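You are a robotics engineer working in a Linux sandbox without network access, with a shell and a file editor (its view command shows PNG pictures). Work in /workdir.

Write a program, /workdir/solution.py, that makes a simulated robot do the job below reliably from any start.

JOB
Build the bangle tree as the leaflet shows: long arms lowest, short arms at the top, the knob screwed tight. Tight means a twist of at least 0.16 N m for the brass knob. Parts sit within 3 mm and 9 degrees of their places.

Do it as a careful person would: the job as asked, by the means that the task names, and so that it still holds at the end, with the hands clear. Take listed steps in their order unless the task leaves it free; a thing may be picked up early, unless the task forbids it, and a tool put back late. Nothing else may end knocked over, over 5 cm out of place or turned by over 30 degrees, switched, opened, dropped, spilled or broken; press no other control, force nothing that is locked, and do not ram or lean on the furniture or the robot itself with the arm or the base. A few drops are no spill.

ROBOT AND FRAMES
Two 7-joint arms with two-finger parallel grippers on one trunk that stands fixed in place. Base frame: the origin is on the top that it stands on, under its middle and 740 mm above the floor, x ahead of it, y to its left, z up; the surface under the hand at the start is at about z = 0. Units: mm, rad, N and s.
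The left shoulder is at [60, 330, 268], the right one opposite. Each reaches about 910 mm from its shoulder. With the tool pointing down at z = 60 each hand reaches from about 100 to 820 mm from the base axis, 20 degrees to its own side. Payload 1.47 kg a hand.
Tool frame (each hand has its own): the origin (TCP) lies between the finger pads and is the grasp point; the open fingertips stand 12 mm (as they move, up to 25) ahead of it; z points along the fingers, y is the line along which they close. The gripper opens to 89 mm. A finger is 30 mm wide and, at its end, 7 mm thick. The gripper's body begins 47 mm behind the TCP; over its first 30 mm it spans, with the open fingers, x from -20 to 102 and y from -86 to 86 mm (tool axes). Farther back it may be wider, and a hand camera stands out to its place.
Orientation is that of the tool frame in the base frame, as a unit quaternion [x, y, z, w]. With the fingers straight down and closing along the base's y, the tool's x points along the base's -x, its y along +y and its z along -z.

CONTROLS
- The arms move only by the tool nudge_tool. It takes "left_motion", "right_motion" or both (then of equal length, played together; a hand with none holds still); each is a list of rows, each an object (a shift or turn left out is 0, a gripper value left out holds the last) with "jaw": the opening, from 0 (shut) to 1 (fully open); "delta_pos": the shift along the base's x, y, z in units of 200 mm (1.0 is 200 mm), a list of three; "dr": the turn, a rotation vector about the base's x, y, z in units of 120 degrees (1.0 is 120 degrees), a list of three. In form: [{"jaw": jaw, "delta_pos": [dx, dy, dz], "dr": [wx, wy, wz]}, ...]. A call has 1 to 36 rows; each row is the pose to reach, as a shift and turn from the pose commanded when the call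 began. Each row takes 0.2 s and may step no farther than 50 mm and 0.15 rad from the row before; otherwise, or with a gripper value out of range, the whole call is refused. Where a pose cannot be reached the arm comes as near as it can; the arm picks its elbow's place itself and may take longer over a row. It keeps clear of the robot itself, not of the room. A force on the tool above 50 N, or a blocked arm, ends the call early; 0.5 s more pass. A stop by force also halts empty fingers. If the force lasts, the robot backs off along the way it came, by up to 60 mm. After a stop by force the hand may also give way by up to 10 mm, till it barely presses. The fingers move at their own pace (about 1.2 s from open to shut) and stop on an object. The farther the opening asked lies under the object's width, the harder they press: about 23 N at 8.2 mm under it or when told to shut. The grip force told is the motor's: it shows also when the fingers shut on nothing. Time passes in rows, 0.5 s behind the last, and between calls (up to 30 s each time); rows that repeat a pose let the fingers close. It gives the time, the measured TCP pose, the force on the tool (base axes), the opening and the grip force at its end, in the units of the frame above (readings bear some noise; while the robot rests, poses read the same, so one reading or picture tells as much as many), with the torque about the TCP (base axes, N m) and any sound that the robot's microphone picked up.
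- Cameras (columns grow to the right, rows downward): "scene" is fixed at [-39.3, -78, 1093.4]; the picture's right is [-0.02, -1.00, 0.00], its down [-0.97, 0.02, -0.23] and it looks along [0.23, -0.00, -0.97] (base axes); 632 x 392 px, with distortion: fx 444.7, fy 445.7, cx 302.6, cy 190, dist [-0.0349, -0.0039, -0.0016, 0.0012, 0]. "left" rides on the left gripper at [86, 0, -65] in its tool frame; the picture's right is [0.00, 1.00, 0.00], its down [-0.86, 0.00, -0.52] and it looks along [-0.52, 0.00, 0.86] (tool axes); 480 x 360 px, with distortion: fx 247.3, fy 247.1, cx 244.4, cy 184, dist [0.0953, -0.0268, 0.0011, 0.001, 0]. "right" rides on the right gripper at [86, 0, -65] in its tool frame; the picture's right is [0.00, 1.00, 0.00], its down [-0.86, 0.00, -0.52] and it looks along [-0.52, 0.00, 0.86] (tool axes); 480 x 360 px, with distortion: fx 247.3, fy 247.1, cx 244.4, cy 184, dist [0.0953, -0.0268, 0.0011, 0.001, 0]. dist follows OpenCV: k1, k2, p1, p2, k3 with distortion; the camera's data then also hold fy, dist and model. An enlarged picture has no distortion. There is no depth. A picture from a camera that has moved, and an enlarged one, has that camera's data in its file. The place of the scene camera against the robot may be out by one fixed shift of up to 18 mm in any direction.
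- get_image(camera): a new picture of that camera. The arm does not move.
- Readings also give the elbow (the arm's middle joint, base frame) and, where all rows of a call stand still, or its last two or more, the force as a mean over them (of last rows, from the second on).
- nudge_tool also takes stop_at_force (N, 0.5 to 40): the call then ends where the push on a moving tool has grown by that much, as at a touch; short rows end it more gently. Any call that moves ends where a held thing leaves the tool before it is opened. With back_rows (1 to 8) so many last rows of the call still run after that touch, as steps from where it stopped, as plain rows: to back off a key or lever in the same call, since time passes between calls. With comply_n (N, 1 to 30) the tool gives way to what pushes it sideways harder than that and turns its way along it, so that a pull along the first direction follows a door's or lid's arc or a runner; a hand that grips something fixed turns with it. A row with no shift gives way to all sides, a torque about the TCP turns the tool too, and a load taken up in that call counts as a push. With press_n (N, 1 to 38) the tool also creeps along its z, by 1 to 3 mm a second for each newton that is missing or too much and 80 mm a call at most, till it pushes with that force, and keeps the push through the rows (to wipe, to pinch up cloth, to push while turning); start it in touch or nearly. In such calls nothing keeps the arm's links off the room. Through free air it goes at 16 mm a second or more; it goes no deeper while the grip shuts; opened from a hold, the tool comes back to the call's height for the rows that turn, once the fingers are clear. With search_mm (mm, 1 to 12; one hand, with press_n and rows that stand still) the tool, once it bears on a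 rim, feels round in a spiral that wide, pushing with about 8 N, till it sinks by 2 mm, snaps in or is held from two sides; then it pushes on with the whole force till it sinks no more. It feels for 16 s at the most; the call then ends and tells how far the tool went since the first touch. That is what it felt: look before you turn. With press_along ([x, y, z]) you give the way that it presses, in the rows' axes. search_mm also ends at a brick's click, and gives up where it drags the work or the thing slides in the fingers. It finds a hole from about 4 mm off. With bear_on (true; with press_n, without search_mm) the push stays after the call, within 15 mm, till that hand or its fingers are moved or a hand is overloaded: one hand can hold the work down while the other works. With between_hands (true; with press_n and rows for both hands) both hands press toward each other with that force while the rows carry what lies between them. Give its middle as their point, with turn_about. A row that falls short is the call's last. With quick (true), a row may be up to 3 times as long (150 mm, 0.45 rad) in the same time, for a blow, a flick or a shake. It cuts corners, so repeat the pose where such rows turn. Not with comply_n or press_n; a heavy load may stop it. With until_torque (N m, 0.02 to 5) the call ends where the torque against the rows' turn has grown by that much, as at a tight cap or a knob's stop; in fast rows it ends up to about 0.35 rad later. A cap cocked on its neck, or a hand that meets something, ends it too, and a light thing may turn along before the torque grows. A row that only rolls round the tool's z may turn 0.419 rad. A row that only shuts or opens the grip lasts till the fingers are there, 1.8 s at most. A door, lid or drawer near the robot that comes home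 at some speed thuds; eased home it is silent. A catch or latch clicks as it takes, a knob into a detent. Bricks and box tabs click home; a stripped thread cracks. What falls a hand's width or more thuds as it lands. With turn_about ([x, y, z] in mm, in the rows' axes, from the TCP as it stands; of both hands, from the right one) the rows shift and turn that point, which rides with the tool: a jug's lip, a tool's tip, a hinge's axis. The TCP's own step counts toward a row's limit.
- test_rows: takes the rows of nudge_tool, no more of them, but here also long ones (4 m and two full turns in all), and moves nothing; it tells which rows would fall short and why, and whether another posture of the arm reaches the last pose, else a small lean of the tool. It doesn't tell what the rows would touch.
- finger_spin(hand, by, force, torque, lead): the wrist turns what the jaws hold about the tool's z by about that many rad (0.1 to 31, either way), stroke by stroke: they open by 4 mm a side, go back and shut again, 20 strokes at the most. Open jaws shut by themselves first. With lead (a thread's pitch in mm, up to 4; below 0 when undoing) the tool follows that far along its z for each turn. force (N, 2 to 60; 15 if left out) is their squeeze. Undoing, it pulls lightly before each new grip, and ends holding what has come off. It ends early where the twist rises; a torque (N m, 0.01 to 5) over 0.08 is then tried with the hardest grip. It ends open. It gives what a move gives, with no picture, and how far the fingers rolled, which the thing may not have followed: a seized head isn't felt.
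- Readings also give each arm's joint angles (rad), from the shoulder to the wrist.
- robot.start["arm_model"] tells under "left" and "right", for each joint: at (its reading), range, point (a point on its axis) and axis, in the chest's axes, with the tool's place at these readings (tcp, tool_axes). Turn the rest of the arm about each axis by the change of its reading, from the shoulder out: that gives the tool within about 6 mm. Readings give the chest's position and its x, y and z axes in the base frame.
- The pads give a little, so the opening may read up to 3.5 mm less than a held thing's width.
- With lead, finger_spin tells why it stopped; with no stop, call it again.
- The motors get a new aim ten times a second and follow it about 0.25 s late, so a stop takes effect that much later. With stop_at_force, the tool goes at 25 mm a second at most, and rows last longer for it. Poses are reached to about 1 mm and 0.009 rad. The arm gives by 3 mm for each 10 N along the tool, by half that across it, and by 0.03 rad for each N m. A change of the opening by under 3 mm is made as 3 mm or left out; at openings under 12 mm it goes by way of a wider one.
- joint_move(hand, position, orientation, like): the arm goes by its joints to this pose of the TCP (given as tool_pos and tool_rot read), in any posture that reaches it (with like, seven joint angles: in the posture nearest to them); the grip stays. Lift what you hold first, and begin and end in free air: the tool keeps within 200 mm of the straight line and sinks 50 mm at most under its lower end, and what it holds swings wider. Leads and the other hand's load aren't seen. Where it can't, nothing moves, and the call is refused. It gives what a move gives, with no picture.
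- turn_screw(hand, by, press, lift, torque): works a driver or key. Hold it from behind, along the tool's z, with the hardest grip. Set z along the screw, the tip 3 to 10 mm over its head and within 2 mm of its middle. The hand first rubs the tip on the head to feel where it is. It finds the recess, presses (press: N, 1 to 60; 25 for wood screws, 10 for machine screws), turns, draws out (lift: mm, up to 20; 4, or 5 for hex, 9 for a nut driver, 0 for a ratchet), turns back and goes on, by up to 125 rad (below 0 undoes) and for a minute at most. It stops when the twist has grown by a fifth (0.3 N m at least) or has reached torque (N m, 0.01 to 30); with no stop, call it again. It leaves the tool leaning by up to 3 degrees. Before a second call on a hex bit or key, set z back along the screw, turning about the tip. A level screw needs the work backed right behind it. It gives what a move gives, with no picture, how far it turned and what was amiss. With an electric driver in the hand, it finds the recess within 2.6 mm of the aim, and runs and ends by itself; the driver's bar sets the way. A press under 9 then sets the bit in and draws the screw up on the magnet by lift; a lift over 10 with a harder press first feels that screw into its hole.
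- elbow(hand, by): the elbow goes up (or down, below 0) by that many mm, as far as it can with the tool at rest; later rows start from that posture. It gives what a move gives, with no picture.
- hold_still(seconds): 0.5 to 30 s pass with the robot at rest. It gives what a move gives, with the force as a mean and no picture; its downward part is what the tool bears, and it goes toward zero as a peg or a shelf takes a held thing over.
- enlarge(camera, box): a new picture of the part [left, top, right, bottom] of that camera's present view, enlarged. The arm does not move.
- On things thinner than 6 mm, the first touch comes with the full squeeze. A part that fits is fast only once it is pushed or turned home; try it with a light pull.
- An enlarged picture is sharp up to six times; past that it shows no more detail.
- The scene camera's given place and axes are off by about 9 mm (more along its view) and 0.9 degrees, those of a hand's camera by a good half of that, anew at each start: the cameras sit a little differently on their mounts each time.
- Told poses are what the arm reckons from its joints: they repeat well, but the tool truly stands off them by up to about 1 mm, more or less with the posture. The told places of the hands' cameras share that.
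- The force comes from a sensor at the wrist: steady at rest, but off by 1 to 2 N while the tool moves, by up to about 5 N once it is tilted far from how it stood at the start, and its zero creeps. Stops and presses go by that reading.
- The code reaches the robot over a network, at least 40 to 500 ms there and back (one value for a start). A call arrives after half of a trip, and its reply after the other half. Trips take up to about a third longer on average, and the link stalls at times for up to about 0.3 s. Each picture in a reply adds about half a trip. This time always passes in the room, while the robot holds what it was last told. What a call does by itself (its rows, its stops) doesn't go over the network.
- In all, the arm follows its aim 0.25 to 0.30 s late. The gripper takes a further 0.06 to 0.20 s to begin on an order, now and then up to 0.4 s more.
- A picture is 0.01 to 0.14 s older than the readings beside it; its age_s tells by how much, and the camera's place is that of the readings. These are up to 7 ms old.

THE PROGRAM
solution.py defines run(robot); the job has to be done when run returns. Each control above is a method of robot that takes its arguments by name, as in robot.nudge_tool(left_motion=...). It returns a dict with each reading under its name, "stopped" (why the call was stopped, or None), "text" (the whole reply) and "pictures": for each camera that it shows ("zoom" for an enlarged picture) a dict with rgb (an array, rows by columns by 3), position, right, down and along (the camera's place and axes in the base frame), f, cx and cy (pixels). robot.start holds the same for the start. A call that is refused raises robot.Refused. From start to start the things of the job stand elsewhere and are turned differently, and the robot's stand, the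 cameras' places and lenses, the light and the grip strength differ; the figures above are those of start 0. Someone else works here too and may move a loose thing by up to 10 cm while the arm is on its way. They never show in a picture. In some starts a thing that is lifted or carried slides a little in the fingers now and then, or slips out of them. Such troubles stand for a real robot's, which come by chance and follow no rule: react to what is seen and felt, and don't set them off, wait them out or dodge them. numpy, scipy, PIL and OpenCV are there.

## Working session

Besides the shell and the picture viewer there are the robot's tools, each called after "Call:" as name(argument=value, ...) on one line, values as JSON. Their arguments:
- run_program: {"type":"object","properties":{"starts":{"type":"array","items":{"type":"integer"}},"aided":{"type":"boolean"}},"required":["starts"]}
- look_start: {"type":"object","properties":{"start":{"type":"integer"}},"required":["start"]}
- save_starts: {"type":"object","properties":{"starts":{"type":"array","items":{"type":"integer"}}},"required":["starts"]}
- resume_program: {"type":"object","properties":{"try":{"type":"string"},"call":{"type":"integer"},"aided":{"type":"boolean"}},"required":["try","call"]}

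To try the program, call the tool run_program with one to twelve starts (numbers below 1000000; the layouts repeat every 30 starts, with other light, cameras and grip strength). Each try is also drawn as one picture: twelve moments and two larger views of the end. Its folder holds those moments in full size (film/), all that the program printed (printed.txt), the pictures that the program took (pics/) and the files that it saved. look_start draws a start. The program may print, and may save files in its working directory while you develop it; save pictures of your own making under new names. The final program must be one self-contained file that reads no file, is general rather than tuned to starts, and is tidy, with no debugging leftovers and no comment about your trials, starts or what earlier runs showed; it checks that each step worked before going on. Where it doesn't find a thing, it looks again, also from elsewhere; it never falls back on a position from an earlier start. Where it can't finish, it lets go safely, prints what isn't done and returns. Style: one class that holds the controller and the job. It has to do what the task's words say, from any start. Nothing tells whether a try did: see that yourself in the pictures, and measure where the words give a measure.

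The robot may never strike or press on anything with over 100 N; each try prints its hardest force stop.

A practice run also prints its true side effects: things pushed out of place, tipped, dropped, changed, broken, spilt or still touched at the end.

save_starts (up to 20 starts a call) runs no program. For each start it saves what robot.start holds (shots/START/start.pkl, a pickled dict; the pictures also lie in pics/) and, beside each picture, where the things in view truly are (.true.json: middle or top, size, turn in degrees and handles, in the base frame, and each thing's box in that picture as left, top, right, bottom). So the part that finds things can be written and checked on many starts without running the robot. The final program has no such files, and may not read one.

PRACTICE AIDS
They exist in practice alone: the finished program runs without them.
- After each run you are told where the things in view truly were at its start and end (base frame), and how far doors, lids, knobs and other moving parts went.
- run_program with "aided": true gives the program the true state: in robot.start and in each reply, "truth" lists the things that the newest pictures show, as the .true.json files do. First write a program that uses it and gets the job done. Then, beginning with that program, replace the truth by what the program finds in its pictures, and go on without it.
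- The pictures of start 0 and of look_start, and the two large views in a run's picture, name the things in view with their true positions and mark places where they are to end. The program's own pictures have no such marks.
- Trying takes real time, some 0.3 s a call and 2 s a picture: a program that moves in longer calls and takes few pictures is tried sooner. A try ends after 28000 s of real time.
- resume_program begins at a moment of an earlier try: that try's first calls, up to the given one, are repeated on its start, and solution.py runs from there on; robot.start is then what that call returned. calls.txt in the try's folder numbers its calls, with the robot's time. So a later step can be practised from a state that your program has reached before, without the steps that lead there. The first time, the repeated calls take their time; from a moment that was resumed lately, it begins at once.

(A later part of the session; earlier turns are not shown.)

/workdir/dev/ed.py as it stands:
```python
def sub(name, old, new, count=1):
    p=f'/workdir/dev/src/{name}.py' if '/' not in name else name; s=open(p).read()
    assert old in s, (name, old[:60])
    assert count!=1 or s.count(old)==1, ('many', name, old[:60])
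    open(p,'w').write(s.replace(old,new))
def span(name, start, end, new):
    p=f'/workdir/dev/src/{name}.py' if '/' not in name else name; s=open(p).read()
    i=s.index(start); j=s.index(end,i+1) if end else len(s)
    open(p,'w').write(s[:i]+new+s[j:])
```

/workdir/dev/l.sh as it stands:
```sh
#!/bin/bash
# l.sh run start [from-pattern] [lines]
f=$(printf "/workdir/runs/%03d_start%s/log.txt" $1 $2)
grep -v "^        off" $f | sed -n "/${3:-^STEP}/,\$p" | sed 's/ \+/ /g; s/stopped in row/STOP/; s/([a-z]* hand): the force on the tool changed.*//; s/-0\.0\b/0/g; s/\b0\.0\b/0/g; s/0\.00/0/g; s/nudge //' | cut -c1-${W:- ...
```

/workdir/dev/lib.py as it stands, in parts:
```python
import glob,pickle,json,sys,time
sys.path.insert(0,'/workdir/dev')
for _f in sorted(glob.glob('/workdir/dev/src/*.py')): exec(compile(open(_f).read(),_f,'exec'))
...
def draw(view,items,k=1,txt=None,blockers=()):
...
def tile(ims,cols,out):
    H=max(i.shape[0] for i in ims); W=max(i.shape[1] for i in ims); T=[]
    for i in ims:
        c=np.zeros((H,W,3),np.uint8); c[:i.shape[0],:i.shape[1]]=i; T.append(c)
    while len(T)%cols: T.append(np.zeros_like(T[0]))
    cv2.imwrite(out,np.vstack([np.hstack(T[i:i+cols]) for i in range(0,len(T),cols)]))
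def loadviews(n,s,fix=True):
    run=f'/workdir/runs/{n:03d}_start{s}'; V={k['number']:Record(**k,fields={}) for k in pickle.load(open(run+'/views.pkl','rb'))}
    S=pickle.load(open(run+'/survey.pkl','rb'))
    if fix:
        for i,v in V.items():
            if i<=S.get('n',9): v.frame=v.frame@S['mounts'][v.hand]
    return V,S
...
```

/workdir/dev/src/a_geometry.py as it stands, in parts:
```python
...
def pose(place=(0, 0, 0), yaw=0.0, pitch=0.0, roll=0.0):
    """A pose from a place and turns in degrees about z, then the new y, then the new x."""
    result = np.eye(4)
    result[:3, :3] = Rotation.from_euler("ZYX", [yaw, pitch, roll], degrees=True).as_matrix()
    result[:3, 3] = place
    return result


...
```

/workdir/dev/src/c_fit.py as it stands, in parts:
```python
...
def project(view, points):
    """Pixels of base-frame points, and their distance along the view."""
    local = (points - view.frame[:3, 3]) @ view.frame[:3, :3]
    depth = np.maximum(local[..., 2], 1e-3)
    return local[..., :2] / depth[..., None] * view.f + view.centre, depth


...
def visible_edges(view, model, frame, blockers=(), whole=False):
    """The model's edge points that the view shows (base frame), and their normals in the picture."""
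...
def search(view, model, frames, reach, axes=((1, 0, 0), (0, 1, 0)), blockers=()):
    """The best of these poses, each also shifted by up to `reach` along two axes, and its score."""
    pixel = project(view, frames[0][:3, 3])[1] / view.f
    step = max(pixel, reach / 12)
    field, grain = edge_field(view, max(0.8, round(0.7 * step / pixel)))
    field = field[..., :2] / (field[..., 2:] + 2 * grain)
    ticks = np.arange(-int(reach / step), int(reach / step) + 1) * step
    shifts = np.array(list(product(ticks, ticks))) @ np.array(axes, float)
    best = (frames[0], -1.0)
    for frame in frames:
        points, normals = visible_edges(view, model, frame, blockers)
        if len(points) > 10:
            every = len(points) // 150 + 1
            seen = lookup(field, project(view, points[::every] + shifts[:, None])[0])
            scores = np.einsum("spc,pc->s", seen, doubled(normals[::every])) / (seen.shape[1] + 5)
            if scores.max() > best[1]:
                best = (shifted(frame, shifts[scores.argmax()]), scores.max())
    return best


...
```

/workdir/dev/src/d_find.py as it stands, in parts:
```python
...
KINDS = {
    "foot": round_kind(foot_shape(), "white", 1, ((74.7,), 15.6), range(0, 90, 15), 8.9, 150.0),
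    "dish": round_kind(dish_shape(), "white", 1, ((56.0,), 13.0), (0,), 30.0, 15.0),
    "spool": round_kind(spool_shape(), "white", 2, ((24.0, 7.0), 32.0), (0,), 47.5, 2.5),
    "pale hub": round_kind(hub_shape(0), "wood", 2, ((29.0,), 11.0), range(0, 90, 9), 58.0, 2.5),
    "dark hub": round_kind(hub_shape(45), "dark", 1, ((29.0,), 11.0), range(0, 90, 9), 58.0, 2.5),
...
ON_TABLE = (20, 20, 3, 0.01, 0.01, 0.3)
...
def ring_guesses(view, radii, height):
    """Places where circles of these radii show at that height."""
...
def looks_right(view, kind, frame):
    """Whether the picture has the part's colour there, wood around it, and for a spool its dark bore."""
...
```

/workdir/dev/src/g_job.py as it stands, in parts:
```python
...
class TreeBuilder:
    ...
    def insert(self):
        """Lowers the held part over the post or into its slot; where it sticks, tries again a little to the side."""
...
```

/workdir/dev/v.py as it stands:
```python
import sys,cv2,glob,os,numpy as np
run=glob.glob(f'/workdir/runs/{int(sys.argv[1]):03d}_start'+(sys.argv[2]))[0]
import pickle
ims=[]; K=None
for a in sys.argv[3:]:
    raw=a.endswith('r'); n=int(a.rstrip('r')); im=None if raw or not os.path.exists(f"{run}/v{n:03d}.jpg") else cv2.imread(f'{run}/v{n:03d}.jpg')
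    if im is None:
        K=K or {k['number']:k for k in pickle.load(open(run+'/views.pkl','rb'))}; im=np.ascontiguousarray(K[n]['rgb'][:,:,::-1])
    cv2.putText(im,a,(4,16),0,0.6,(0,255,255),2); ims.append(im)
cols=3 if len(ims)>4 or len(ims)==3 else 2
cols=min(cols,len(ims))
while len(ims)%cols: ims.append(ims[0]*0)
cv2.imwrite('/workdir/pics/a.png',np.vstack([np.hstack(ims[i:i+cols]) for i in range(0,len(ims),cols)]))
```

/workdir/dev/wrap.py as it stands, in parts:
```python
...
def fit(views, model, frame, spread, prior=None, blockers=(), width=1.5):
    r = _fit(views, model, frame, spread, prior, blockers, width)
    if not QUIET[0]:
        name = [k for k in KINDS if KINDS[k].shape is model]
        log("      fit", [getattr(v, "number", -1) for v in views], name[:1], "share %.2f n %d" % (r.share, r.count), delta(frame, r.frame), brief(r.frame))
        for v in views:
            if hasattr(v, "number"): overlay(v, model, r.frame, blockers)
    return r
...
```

Call:
run_program(starts=[3,8,9,13,16,4])

```text
start 3: the program ran to its end; ended at 121 s after 53 calls; force stops 0; side effects: none; picture: runs/022_start3/film.png
truly, at the start (base frame, mm): marble foot middle [230.0, -365.0, 98.0], turned -63.0 degrees; pin dish middle [370.0, -614.0, 20.0], turned 102.0 degrees; pale hub middle [47.0, -553.0, 11.0], turned -175.0 degrees; long arm middle [361.0, -372.0, 14.0], turned 82.0 degrees; long arm middle [306.0, -201.0, 14.0], turned -1.0 degrees; long arm middle [282.0, -146.0, 14.0], turned -177.0 degrees; long arm middle [512.0, -108.0, 14.0], turned -19.0 degrees; spool middle [404.0, -483.0, 16.0], turned -83.0 degrees; dark hub middle [192.0, -540.0, 11.0], turned -34.0 degrees; medium arm middle [354.0, -102.0, 14.0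], turned -8.0 degrees; medium arm middle [343.0, -28.0, 14.0], turned 92.0 degrees; spool middle [144.0, -731.0, 16.0], turned 86.0 degrees; pale hub middle [343.0, -752.0, 11.0], turned 62.0 degrees; short arm middle [243.0, -100.0, 14.0], turned 19.0 degrees; short arm middle [127.0, -13.0, 14.0], turned -5.0 degrees; short arm middle [255.0, 19.0, 14.0], turned -33.0 degrees
truly, at the end (base frame, mm): marble foot middle [230.0, -365.0, 98.0], turned -63.0 degrees; pin dish middle [370.0, -614.0, 20.0], turned 102.0 degrees; pale hub middle [47.0, -553.0, 11.0], turned -175.0 degrees; long arm middle [361.0, -372.0, 14.0], turned 82.0 degrees; long arm middle [306.0, -201.0, 14.0], turned -1.0 degrees; long arm middle [282.0, -146.0, 14.0], turned -177.0 degrees; long arm middle [512.0, -108.0, 14.0], turned -19.0 degrees; spool middle [404.0, -483.0, 16.0], turned -83.0 degrees; dark hub middle [192.0, -540.0, 11.0], turned -34.0 degrees; medium arm middle [354.0, -102.0, 14.0], turned -8.0 degrees; medium arm middle [343.0, -28.0, 14.0], turned 92.0 degrees; medium arm middle [160.0, -237.0, 14.0], turned 3.0 degrees; medium arm middle [157.0, -195.0, 14.0], turned 1.0 degrees; spool middle [144.0, -731.0, 16.0], turned 86.0 degrees; pale hub middle [343.0, -752.0, 11.0], turned 62.0 degrees; short arm middle [107.0, -128.0, 14.0], turned 154.0 degrees
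{'pale h': 1}
RuntimeError: no way found to take the knob to its place
t 120.8 built 0

start 8: the program ran to its end; ended at 87 s after 47 calls; force stops 0; side effects: none; picture: runs/022_start8/film.png
truly, at the start (base frame, mm): marble foot middle [231.0, -461.0, 98.0], turned 13.0 degrees; pin dish middle [418.0, -672.0, 20.0], turned -78.0 degrees; pale hub middle [199.0, -814.0, 11.0], turned -80.0 degrees; long arm middle [399.0, -353.0, 14.0], turned -31.0 degrees; long arm middle [396.0, -260.0, 14.0], turned 24.0 degrees; long arm middle [360.0, -195.0, 14.0], turned -2.0 degrees; long arm middle [403.0, -153.0, 14.0], turned 0.0 degrees; spool middle [517.0, -806.0, 16.0], turned -109.0 degrees; dark hub middle [57.0, -606.0, 11.0], turned 73.0 degrees; medium arm middle [406.0, -113.0, 14.0], turned -5.0 degrees; medium arm middle [493.0, -21.0, 14.0], turned 71.0 degrees; medium arm middle [232.0, -243.0, 14.0], turned -3.0 degrees; spool middle [262.0, -672.0, 16.0], turned 158.0 degrees; pale hub middle [333.0, -809.0, 11.0], turned -121.0 degrees; short arm middle [217.0, -194.0, 14.0], turned 180.0 degrees; short arm middle [118.0, -206.0, 14.0], turned 4.0 degrees
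truly, at the end (base frame, mm): marble foot middle [231.0, -461.0, 98.0], turned 13.0 degrees; pin dish middle [418.0, -672.0, 20.0], turned -78.0 degrees; pale hub middle [199.0, -814.0, 11.0], turned -80.0 degrees; long arm middle [399.0, -353.0, 14.0], turned -31.0 degrees; long arm middle [396.0, -260.0, 14.0], turned 24.0 degrees; long arm middle [360.0, -195.0, 14.0], turned -2.0 degrees; long arm middle [403.0, -153.0, 14.0], turned 0.0 degrees; spool middle [517.0, -806.0, 16.0], turned -109.0 degrees; dark hub middle [57.0, -606.0, 11.0], turned 73.0 degrees; medium arm middle [406.0, -113.0, 14.0], turned -5.0 degrees; medium arm middle [493.0, -21.0, 14.0], turned 71.0 degrees; medium arm middle [190.0, -292.0, 14.0], turned 22.0 degrees; medium arm middle [232.0, -243.0, 14.0], turned -3.0 degrees; spool middle [262.0, -672.0, 16.0], turned 158.0 degrees; pale hub middle [333.0, -809.0, 11.0], turned -121.0 degrees; short arm middle [217.0, -194.0, 14.0], turned 180.0 degrees
cv2.error: std::bad_alloc
t 86.5 built 0

start 9: the program ran to its end; ended at 124 s after 53 calls; force stops 0; side effects: none; picture: runs/022_start9/film.png
truly, at the start (base frame, mm): marble foot middle [217.0, -345.0, 98.0], turned 15.0 degrees; pin dish middle [383.0, -537.0, 20.0], turned -132.0 degrees; pale hub middle [428.0, -343.0, 11.0], turned 177.0 degrees; long arm middle [397.0, -163.0, 14.0], turned -23.0 degrees; long arm middle [343.0, -263.0, 14.0], turned -87.0 degrees; long arm middle [357.0, -94.0, 14.0], turned 4.0 degrees; long arm middle [430.0, -45.0, 14.0], turned -2.0 degrees; spool middle [233.0, -498.0, 16.0], turned -78.0 degrees; dark hub middle [154.0, -510.0, 11.0], turned 105.0 degrees; medium arm middle [453.0, 18.0, 14.0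], turned 15.0 degrees; medium arm middle [377.0, 41.0, 14.0], turned 75.0 degrees; medium arm middle [61.0, -256.0, 14.0], turned -178.0 degrees; medium arm middle [99.0, -214.0, 14.0], turned 3.0 degrees; short arm middle [169.0, -127.0, 14.0], turned 35.0 degrees; short arm middle [146.0, -56.0, 14.0], turned -15.0 degrees; short arm middle [174.0, 5.0, 14.0], turned -172.0 degrees
truly, at the end (base frame, mm): marble foot middle [217.0, -345.0, 98.0], turned 15.0 degrees; pin dish middle [383.0, -537.0, 20.0], turned -132.0 degrees; pale hub middle [428.0, -343.0, 11.0], turned 177.0 degrees; long arm middle [397.0, -163.0, 14.0], turned -23.0 degrees; long arm middle [343.0, -263.0, 14.0], turned -87.0 degrees; long arm middle [357.0, -94.0, 14.0], turned 4.0 degrees; long arm middle [430.0, -45.0, 14.0], turned -2.0 degrees; spool middle [233.0, -498.0, 16.0], turned -78.0 degrees; dark hub middle [154.0, -510.0, 11.0], turned 105.0 degrees; medium arm middle [453.0, 18.0, 14.0], turned 15.0 degrees; medium arm middle [377.0, 41.0, 14.0], turned 75.0 degrees; medium arm middle [61.0, -256.0, 14.0], turned -178.0 degrees; medium arm middle [99.0, -214.0, 14.0], turned 3.0 degrees; pale hub middle [214.0, -660.0, 11.0], turned -111.0 degrees; short arm middle [169.0, -127.0, 14.0], turned 35.0 degrees; short arm middle [146.0, -56.0, 14.0], turned -15.0 degrees
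{}
RuntimeError: no way found to take the knob to its place
t 123.9 built 0

start 13: the program ran to its end; ended at 202 s after 79 calls; force stops 0; side effects: none; picture: runs/022_start13/film.png
truly, at the start (base frame, mm): marble foot middle [202.0, -490.0, 98.0], turned 86.0 degrees; pin dish middle [368.0, -244.0, 20.0], turned -128.0 degrees; pale hub middle [196.0, -193.0, 11.0], turned 157.0 degrees; long arm middle [372.0, -86.0, 14.0], turned 0.0 degrees; long arm middle [420.0, -45.0, 14.0], turned -8.0 degrees; long arm middle [454.0, 6.0, 14.0], turned -5.0 degrees; long arm middle [296.0, 45.0, 14.0], turned 5.0 degrees; spool middle [373.0, -540.0, 16.0], turned -40.0 degrees; dark hub middle [192.0, -645.0, 11.0], turned 21.0 degrees; medium arm middle [413.0, 57.0, 14.0], turned 2.0 degrees; medium arm middle [474.0, 150.0, 14.0], turned -159.0 degrees; medium arm middle [178.0, -109.0, 14.0], turned 26.0 degrees; medium arm middle [32.0, -131.0, 14.0], turned -168.0 degrees; spool middle [308.0, -649.0, 16.0], turned -54.0 degrees; pale hub middle [207.0, -316.0, 11.0], turned 74.0 degrees; short arm middle [267.0, -94.0, 14.0], turned -89.0 degrees
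truly, at the end (base frame, mm): marble foot middle [105.0, -508.0, 98.0], turned 84.0 degrees; pin dish middle [368.0, -244.0, 20.0], turned -128.0 degrees; pale hub middle [196.0, -193.0, 11.0], turned 157.0 degrees; long arm middle [372.0, -86.0, 14.0], turned 0.0 degrees; long arm middle [420.0, -45.0, 14.0], turned -8.0 degrees; long arm middle [454.0, 6.0, 14.0], turned -5.0 degrees; long arm middle [296.0, 45.0, 14.0], turned 5.0 degrees; spool middle [373.0, -540.0, 16.0], turned -40.0 degrees; dark hub middle [192.0, -645.0, 11.0], turned 21.0 degrees; medium arm middle [413.0, 57.0, 14.0], turned 2.0 degrees; medium arm middle [474.0, 150.0, 14.0], turned -159.0 degrees; medium arm middle [178.0, -109.0, 14.0], turned 26.0 degrees; medium arm middle [32.0, -131.0, 14.0], turned -168.0 degrees; spool middle [308.0, -649.0, 16.0], turned -54.0 degrees; pale hub middle [207.0, -316.0, 11.0], turned 74.0 degrees; short arm middle [267.0, -94.0, 14.0], turned -89.0 degrees
{}
RuntimeError: the foot isn't where it was
t 200.9 built 1

start 16: the program ran to its end; ended at 312 s after 81 calls; force stops 0; side effects: none; picture: runs/022_start16/film.png
truly, at the start (base frame, mm): marble foot middle [361.0, -140.0, 98.0], turned 174.0 degrees; pin dish middle [403.0, -356.0, 20.0], turned 65.0 degrees; pale hub middle [178.0, -139.0, 11.0], turned -76.0 degrees; long arm middle [457.0, 29.0, 14.0], turned -79.0 degrees; long arm middle [421.0, 112.0, 14.0], turned 0.0 degrees; long arm middle [495.0, 156.0, 14.0], turned -4.0 degrees; long arm middle [420.0, 197.0, 14.0], turned 1.0 degrees; spool middle [348.0, 7.0, 16.0], turned -12.0 degrees; dark hub middle [198.0, -242.0, 11.0], turned -57.0 degrees; medium arm middle [355.0, 287.0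, 14.0], turned 98.0 degrees; medium arm middle [559.0, 254.0, 14.0], turned 65.0 degrees; medium arm middle [236.0, 45.0, 14.0], turned 1.0 degrees; medium arm middle [139.0, -4.0, 14.0], turned -5.0 degrees; spool middle [91.0, -238.0, 16.0], turned -80.0 degrees; pale hub middle [267.0, -439.0, 11.0], turned 107.0 degrees; short arm middle [285.0, 125.0, 14.0], turned 36.0 degrees
truly, at the end (base frame, mm): marble foot middle [360.0, -140.0, 98.0], turned 171.0 degrees; pin dish middle [403.0, -356.0, 20.0], turned 65.0 degrees; pale hub middle [178.0, -139.0, 11.0], turned -76.0 degrees; long arm middle [457.0, 29.0, 14.0], turned -79.0 degrees; long arm middle [421.0, 112.0, 14.0], turned 0.0 degrees; long arm middle [495.0, 156.0, 14.0], turned -4.0 degrees; long arm middle [420.0, 197.0, 14.0], turned 1.0 degrees; spool middle [348.0, 7.0, 16.0], turned -12.0 degrees; dark hub middle [198.0, -242.0, 11.0], turned -57.0 degrees; medium arm middle [355.0, 287.0, 14.0], turned 98.0 degrees; medium arm middle [559.0, 254.0, 14.0], turned 65.0 degrees; medium arm middle [236.0, 45.0, 14.0], turned 1.0 degrees; medium arm middle [139.0, -4.0, 14.0], turned -5.0 degrees; spool middle [91.0, -238.0, 16.0], turned -80.0 degrees; pale hub middle [267.0, -439.0, 11.0], turned 107.0 degrees; short arm middle [285.0, 125.0, 14.0], turned 36.0 degrees
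{}
t 312.0 built 1

start 4: the program ran to its end; ended at 338 s after 81 calls; force stops 0; side effects: none; picture: runs/022_start4/film.png
truly, at the start (base frame, mm): marble foot middle [277.0, 30.0, 98.0], turned -3.0 degrees; pin dish middle [397.0, -138.0, 20.0], turned -177.0 degrees; pale hub middle [121.0, 89.0, 11.0], turned -85.0 degrees; long arm middle [429.0, 175.0, 14.0], turned -102.0 degrees; long arm middle [322.0, 211.0, 14.0], turned 1.0 degrees; long arm middle [404.0, 293.0, 14.0], turned -7.0 degrees; long arm middle [355.0, 344.0, 14.0], turned -174.0 degrees; spool middle [417.0, -22.0, 16.0], turned 145.0 degrees; dark hub middle [454.0, -271.0, 11.0], turned -180.0 degrees; medium arm middle [488.0, 360.0, 14.0], turned 29.0 degrees; medium arm middle [503.0, 469.0, 14.0], turned 17.0 degrees; medium arm middle [119.0, 193.0, 14.0], turned -13.0 degrees; medium arm middle [196.0, 263.0, 14.0], turned 176.0 degrees; spool middle [218.0, -191.0, 16.0], turned -51.0 degrees; pale hub middle [245.0, -332.0, 11.0], turned -59.0 degrees; short arm middle [166.0, 322.0, 14.0], turned 34.0 degrees
truly, at the end (base frame, mm): marble foot middle [269.0, 33.0, 98.0], turned -13.0 degrees; pin dish middle [397.0, -138.0, 20.0], turned -177.0 degrees; pale hub middle [121.0, 89.0, 11.0], turned -85.0 degrees; long arm middle [429.0, 175.0, 14.0], turned -102.0 degrees; long arm middle [322.0, 211.0, 14.0], turned 1.0 degrees; long arm middle [404.0, 293.0, 14.0], turned -7.0 degrees; long arm middle [355.0, 344.0, 14.0], turned -174.0 degrees; spool middle [417.0, -22.0, 16.0], turned 145.0 degrees; dark hub middle [454.0, -271.0, 11.0], turned -180.0 degrees; medium arm middle [488.0, 360.0, 14.0], turned 29.0 degrees; medium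 arm middle [503.0, 469.0, 14.0], turned 17.0 degrees; medium arm middle [119.0, 193.0, 14.0], turned -13.0 degrees; medium arm middle [196.0, 263.0, 14.0], turned 176.0 degrees; spool middle [218.0, -191.0, 16.0], turned -51.0 degrees; pale hub middle [245.0, -332.0, 11.0], turned -59.0 degrees; short arm middle [310.0, 415.0, 14.0], turned 168.0 degrees
{}
t 337.5 built 1
```

```bash
cd /workdir; for s in 13 16 4; do echo == $s; W=330 dev/l.sh 22 $s "^STEP" 60 | grep -v "^ *File\|^ *~\|^ *self\|^ *return" | sed 's/j3 [-0-9.]* //; s/ e [0-9]* / /' | tail -n +2 | grep -v "^$" | cut -c1-330 | tail -21; done; tail -12 runs/022_start8/log.txt | cut -c1-200; free -m; nproc
```

```text
== 13
left_elbow: [73.0, 247.0, 553.9]
right_tool_pos: [204.0, -489.1, 211.8]
right_tool_rot: [0.911, -0.412, -0.011, 01]
right_contact_force: [0.3, 0.1, -0.3]
right_mean force: [0.32, 0.1, -0.31]
right_moment: [0, 0.04, 0.01]
right_opening: 0
right_finger_force: 21.6
right_joint angle
 t195.5 r 1 [203.6 -489.6 212.2|-48.6 1.1 179.5] F [ 0.4 0.1 -0.3] o 38.1 j7 0.1 
 t197.0 r 3 [203.0 -489.5 241.4|-48.6 1.1 179.5] F [ 0. 0. -0.6] o 38.1 j7 0.1 
 t199.5 r 6 [241.3 -524.2 278.0|-40.0 8.0 -180.0] F [ 0.2 0.1 -0.4] o 38.1 j7 -0.1 
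 fit [19] ['foot'] share 0.22 n 125 (-0.01 -0.47 0.27|-0.02 -0.02 0) [205.4 -495.6 0.3|86.1 0 0]
Traceback (most recent call last):
RuntimeError: the foot isn't where it was
wall 353 cpu 66 {'nudge_tool': [33, 81.2], 'joint_move': [3, 8.0], 'hold_still': [19, 28.7], 'enlarge': [19, 23.2], 'test_rows': [4, 18.7], 'finger_spin': [1, 18.7]}
== 16
left_finger_force: 0
left_joint angles: [-1.702, -0.468, 0.026, 1.993, 0.016, 1.614, -0.019]
left_elbow: [71.8, 246.0, 552.9]
right_tool_pos: [360.8, -140.8, 219.6]
right_tool_rot: [-0.124, 0.992, 02, -0.012]
right_contact_force: [0, 0.2, -0.1]
right_mean force: [0.06, 0.16, -0.13]
right_moment: [-0.03, -0.01, 0.01]
right_opening: 43.6
right_finger_force: 0.1
right_joint ang
 t272.8 r finge 0 [359.9 -141.3 217.3|-165.7 -0.9 179.5] F [0.1 0.3 0. ] o 42.2 j7 3.1 fingers rolled: 15.708|strokes: 6
SPIN None [-0.04, 0, 0.01] ['stopped', 'text', 'time_s', 'fingers rolled', 'strokes', 'pictures'] 
 t306.5 r finge 0 [361.0 -139.7 216.5|-4.1 1.2 -179.7] F [ 0.2 0.5 -0.2] o 42.2 j7 0.5 fingers rolled: 3.194|strokes: 4|stopped: the twist at the wrist rose to the torque asked for
SPIN the twist at the wrist rose to the torque asked for [-0.07, 0.01, 0.01] ['stopped', 'text', 'time_s', 'fingers rolled', 'strokes', 'pictures'] 
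 t307.6 r 1 [361.0 -139.7 216.5|-4.1 1.2 -179.7] F [ 0.3 0.4 -0.2] o 37.6 j7 0.5 
 t308.8 r 3 [360.7 -139.7 247.2|-4.2 1.1 -179.7] F [0.2 0.4 0.1] o 37.6 j7 0.5 
 t310.9 r 6 [411.8 -140.9 278.1|0.2 8.1 179.8] F [ 0.1 0.5 -0.2] o 37.6 j7 0.4 
 fit [19] ['foot'] share 0.76 n 425 (0.05 -0.86 -0.21|-0.02 0.04 0.09) [359.9 -140.1 -0.2|84.2 0 0]
 fit [19] ['knob'] share 0.79 n 178 (0.42 -0.16 0.93|-0.05 -0.12 0) [359.7 -140.3 186.9|-5.8 -0.1 0]
wall 470 cpu 66 {'nudge_tool': [33, 72.3], 'joint_move': [3, 9.1], 'hold_still': [19, 20.1], 'enlarge': [19, 21.4], 'test_rows': [4, 17.6], 'finger_spin': [3, 154.3]}
== 4
left_finger_force: 0.1
left_joint angles: [-1.702, -0.463, 0.035, 1.986, 0.014, 1.621, -0.016]
left_elbow: [72.9, 247.0, 554.1]
right_tool_pos: [273.0, 32.4, 219.7]
right_tool_rot: [0.722, -0.692, -06, 0.015]
right_contact_force: [-0.2, -0.6, 0.2]
right_mean force: [-0.6, -0.69, 0.17]
right_moment: [0.1, -0.02, 0]
right_opening: 42.4
right_finger_force: 0
right_join
 t295.8 r finge 0 [268.8 33.3 217.2|-138.2 -1.7 179.4] F [-0.1 -0.5 0.2] o 43.6 j7 3.1 fingers rolled: 16.581|strokes: 6
SPIN None [0.08, 0, 0] ['stopped', 'text', 'time_s', 'fingers rolled', 'strokes', 'pictures'] 
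 t330.7 r finge 0 [268.8 32.8 216.8|52.9 1.3 -179.6] F [-0.2 -0.4 0.4] o 42.4 j7 0 fingers rolled: 3.857|strokes: 4|stopped: the twist at the wrist rose to the torque asked for
SPIN the twist at the wrist rose to the torque asked for [0.07, -0.01, -0.01] ['stopped', 'text', 'time_s', 'fingers rolled', 'strokes', 'pictures'] 
 t332.0 r 1 [268.8 32.8 216.8|52.9 1.3 -179.6] F [-0.3 -0.4 0.3] o 37.6 j7 0 
 t333.5 r 3 [268.9 32.9 246.7|52.9 1.3 -179.6] F [-0.3 -0.3 0.3] o 37.6 j7 0 
 t336.1 r 6 [301.3 73.2 279.1|60.1 7.9 -179.9] F [-0.1 -0.3 0.4] o 37.6 j7 0 
 fit [19] ['foot'] share 0.72 n 405 (-1.47 -1.77 -0.31|0.02 -0.02 -0.15) [269.1 31.6 -0.3|-2.7 0 0]
 fit [19] ['knob'] share 0.86 n 193 (0.62 1.60 1.85|0.25 -0.49 -0) [269.2 32.6 187.9|-2.7 -0.5 0.3]
wall 464 cpu 64 {'nudge_tool': [33, 75.1], 'joint_move': [3, 9.7], 'hold_still': [19, 26.6], 'enlarge': [19, 22.6], 'test_rows': [4, 18.3], 'finger_spin': [3, 148.8]}
                ~^^^^^^^^^
  File "solution.py", line 413, in recognise
    frame, score = search(view, model, guesses, reach)
                   ~~~~~~^^^^^^^^^^^^^^^^^^^^^^^^^^^^^
  File "solution.py", line 242, in search
    field, grain = edge_field(view, max(0.8, round(0.7 * step / pixel)))
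                   ~~~~~~~~~~^^^^^^^^^^^^^^^^^^^^^^^^^^^^^^^^^^^^^^^^^^^
  File "solution.py", line 186, in edge_field
    smooth = cv2.GaussianBlur(np.log(view.rgb.astype(np.float32) + 12), (0, 0), blur)
cv2.error: std::bad_alloc

wall 191 cpu 47 {'nudge_tool': [18, 44.3], 'joint_move': [3, 7.0], 'hold_still': [13, 13.5], 'enlarge': [13, 15.8]}
               total        used        free      shared  buff/cache   available
Mem:            3984         339        3586          13         280        3644
Swap:              0           0           0
2
```

```bash
cd /workdir; for s in 13 4; do echo == $s; W=150 dev/l.sh 22 $s "^STEP" 200 | grep "^ t\|fit\|plan" | sed 's/j3 [-0-9.]* //; s/ e [0-9]* / /' | head -21 | tail -17; done; python3 dev/v.py 22 13 14 16 17
```

```text
== 13
 t152.0 r 3 [488.3 -553.2 64.9|-75.0 0 -180.0] F [-0.1 0. -0.6] o 42.9 j7 1.0 
 t154.4 r 7 [487.2 -553.0 29.4|-75.0 0 -180.0] F [-0.2 0. -0.2] o 42.9 j7 1.0 
 t156.1 r 1 [487.3 -552.7 29.7|-75.0 0 -180.0] F [ 0. 0.1 -0.1] o 29.6 j7 1.0 
 t160.2 r 16 [201.7 -490.7 237.8|-78.8 -0.1 179.7] F [ 0.1 -0.2 -1.1] o 29.6 j7 0.4 
 fit [17] ['knob'] share 0.71 n 96 (-0.38 0.44 -0.87|-0.39 -0.89 -0) [201.6 -490.8 207.7|-3.8 -0.7 -0.6]
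 fit [17] ['foot'] share 0.13 n 38 (-0.09 0.31 0.09|0.01 -0 -0.06) [201.4 -491.4 0.1|86.1 0 0]
 t163.5 r 1 [202.4 -490.7 234.4|-78.8 0.6 179.3] F [ 0. -0.3 -1.2] o 29.6 j7 0.4 
 fit [18] ['knob'] share 0.78 n 106 (0.05 -0.03 0.02|0.01 -0.14 -0) [201.5 -491.1 204.1|-3.8 -0.3 0]
 fit [18] ['foot'] share 0.14 n 40 (1.27 0.70 0.15|-0.01 0 0.13) [201.1 -490.0 0.2|86.3 0 0]
 t166.7 r 1 [201.4 -490.4 230.4|-78.8 0.6 179.4] F [ 0.1 -0.2 -1.3] o 29.6 j7 0.4 
 t167.8 r 1 [202.4 -489.9 228.4|-78.8 0.5 179.0] F [ 0. -0.1 -1.6] o 29.6 j7 0.4 
 t168.9 r 1 [202.5 -489.9 227.6|-78.8 0.3 179.0] F [ 0.1 -0.1 -1.6] o 29.6 j7 0.4 
 t172.4 r 13 [202.3 -490.2 214.6|-78.8 0.3 179.0] F [ 0.1 -0.3 -1.4] o 29.6 j7 0.4 
 t193.8 r finge 0 [203.6 -489.6 212.3|-48.6 1.1 179.5] F [ 0.3 0.1 -0.3] o 0 j7 0.1 heard: thud|fingers rolled: 2.618|strokes: 2|stopped: t
 t195.5 r 1 [203.6 -489.6 212.2|-48.6 1.1 179.5] F [ 0.4 0.1 -0.3] o 38.1 j7 0.1 
 t197.0 r 3 [203.0 -489.5 241.4|-48.6 1.1 179.5] F [ 0. 0. -0.6] o 38.1 j7 0.1 
 t199.5 r 6 [241.3 -524.2 278.0|-40.0 8.0 -180.0] F [ 0.2 0.1 -0.4] o 38.1 j7 -0.1 
== 4
 t149.2 r 3 [552.1 -336.5 65.0|15.0 0 -179.9] F [-0.2 -0.4 0.6] o 43.2 j7 -0.8 
 t151.6 r 7 [552.4 -337.3 30.1|15.0 -0.1 -180.0] F [ 0. -0.6 0.4] o 43.2 j7 -0.8 
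 t153.3 r 1 [552.3 -337.2 30.3|15.0 -0.1 -180.0] F [-0.5 0.1 0.8] o 28.3 j7 -0.8 
 t158.5 r 21 [277.0 29.3 238.2|12.7 0.1 179.8] F [ 0. -0.3 -0.8] o 28.3 j7 0.3 
 fit [17] ['knob'] share 0.83 n 106 (0.18 -1.09 -1.13|0.56 -1.55 -0) [276.7 28.0 207.3|-2.3 -1.4 0.4]
 fit [17] ['foot'] share 1.00 n 293 (0.84 -0.76 0.43|-0.13 -0 -0.05) [276.7 28.3 0.4|-2.7 0 -0.1]
 t161.7 r 1 [278.3 30.6 236.1|12.1 1.6 179.7] F [-0.1 -0.4 -0.9] o 28.3 j7 0.3 
 fit [18] ['knob'] share 0.82 n 107 (-0.12 -0.02 -0.32|0.22 -0.29 -0) [277.4 28.7 204.6|-2.8 -0.2 0]
 fit [18] ['foot'] share 1.00 n 279 (1.18 -0.92 0.41|-0.13 -0 -0.02) [277.1 28.1 0.4|-2.6 0 -0.1]
 t164.9 r 1 [278.5 30.1 231.6|12.2 1.7 179.6] F [-0.1 -0.4 -0.8] o 28.3 j7 0.3 
 t166.0 r 1 [278.2 29.9 229.0|12.2 2.2 179.7] F [-0.1 -0.2 -0.8] o 28.3 j7 0.3 
 t167.1 r 1 [278.2 30.0 228.7|12.2 2.2 179.7] F [-0.3 -0.2 -0.7] o 28.3 j7 0.3 
 t169.3 r 13 [277.2 29.7 223.5|12.2 2.1 179.7] F [-1.7 -1.1 -2. ] o 28.3 j7 0.3 STOP 6 
 t233.4 r finge 0 [272.7 32.9 220.3|-87.5 -0.7 178.2] F [-0.2 -0.6 0.2] o 42.4 j7 2.4 fingers rolled: 17.453|strokes: 7
 t295.8 r finge 0 [268.8 33.3 217.2|-138.2 -1.7 179.4] F [-0.1 -0.5 0.2] o 43.6 j7 3.1 fingers rolled: 16.581|strokes: 6
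 t330.7 r finge 0 [268.8 32.8 216.8|52.9 1.3 -179.6] F [-0.2 -0.4 0.4] o 42.4 j7 0 fingers rolled: 3.857|strokes: 4|stopped: the twist at
 t332.0 r 1 [268.8 32.8 216.8|52.9 1.3 -179.6] F [-0.3 -0.4 0.3] o 37.6 j7 0 
```

View /workdir/pics/a.png

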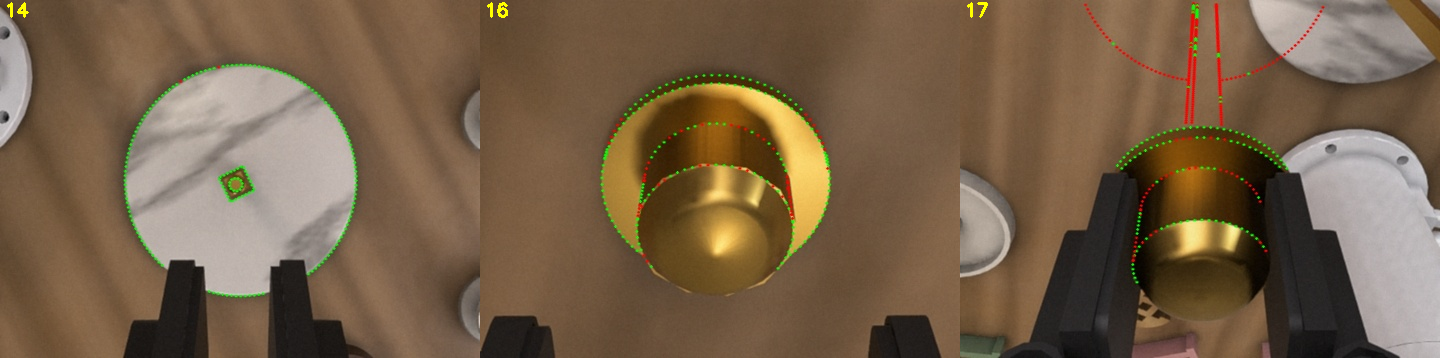

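```bash
cd /workdir; python3 - <<'E'
import sys; sys.path.insert(0,'/workdir/dev')
from ed import *
sub('c_fit','''    pixel = project(view, frames[0][:3, 3])[1] / view.f
''','''    pixel = max(project(view, frames[0][:3, 3])[1], 60) / view.f
''')
E
grep "pale hub" runs/022_start3/log.txt | head -3; cat > dev/t10.py <<'E'
exec(open('/workdir/dev/lib.py').read())
V,S=loadviews(22,3)
ims=[]
for P in ((47,-553),(343,-752)):
  for n,v in V.items():
    if n>13: continue
    uv,d=project(v,np.array([*P,11.]))
    if d>50 and 0<uv[0]<480 and 0<uv[1]<360:
        g=[x for x in ring_guesses(v,*KINDS['pale hub'].rings) if norm(x[:2,3]-P)<20]
        fr,sc=search(v,KINDS['pale hub'].shape,[pose((*P,0),t) for t in range(0,90,9)],12)
        r=fit([v],KINDS['pale hub'].shape,fr,ON_TABLE,width=2.5)
        print(P,n,uv.round(),d.round(),len(g),'score %.2f share %.2f'%(sc,r.count/len(visible_edges(v,KINDS['pale hub'].shape,r.frame,whole=True)[0])),looks_right(v,'pale hub',r.frame))
        im=draw(v,[]); cv2.circle(im,tuple(uv.astype(int)),30,(0,0,255),1); ims.append(im)
tile(ims,3,'pics/a.png')
E
python3 dev/t10.py
```

```text
   pale hub [343.0 -751.5 0.0|61.8 0.0 0.0] 0.52
(47, -553) 3 [252. 335.] 692.0 0 score 0.46 share 0.53 False
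(47, -553) 7 [285. 275.] 484.0 0 score -1.00 share 0.00 False
(47, -553) 8 [149. 322.] 492.0 2 score 0.57 share 0.71 True
(47, -553) 11 [318. 313.] 639.0 0 score 0.59 share 0.02 False
(343, -752) 3 [382. 340.] 703.0 0 score -1.00 share 0.00 False
(343, -752) 7 [155. 131.] 456.0 1 score 0.59 share 0.68 True
(343, -752) 8 [317. 241.] 476.0 1 score 0.56 share 0.67 True
(343, -752) 9 [428.  10.] 438.0 0 score 0.66 share 0.48 True
(343, -752) 11 [475. 278.] 571.0 0 score 0.60 share 0.36 True
```

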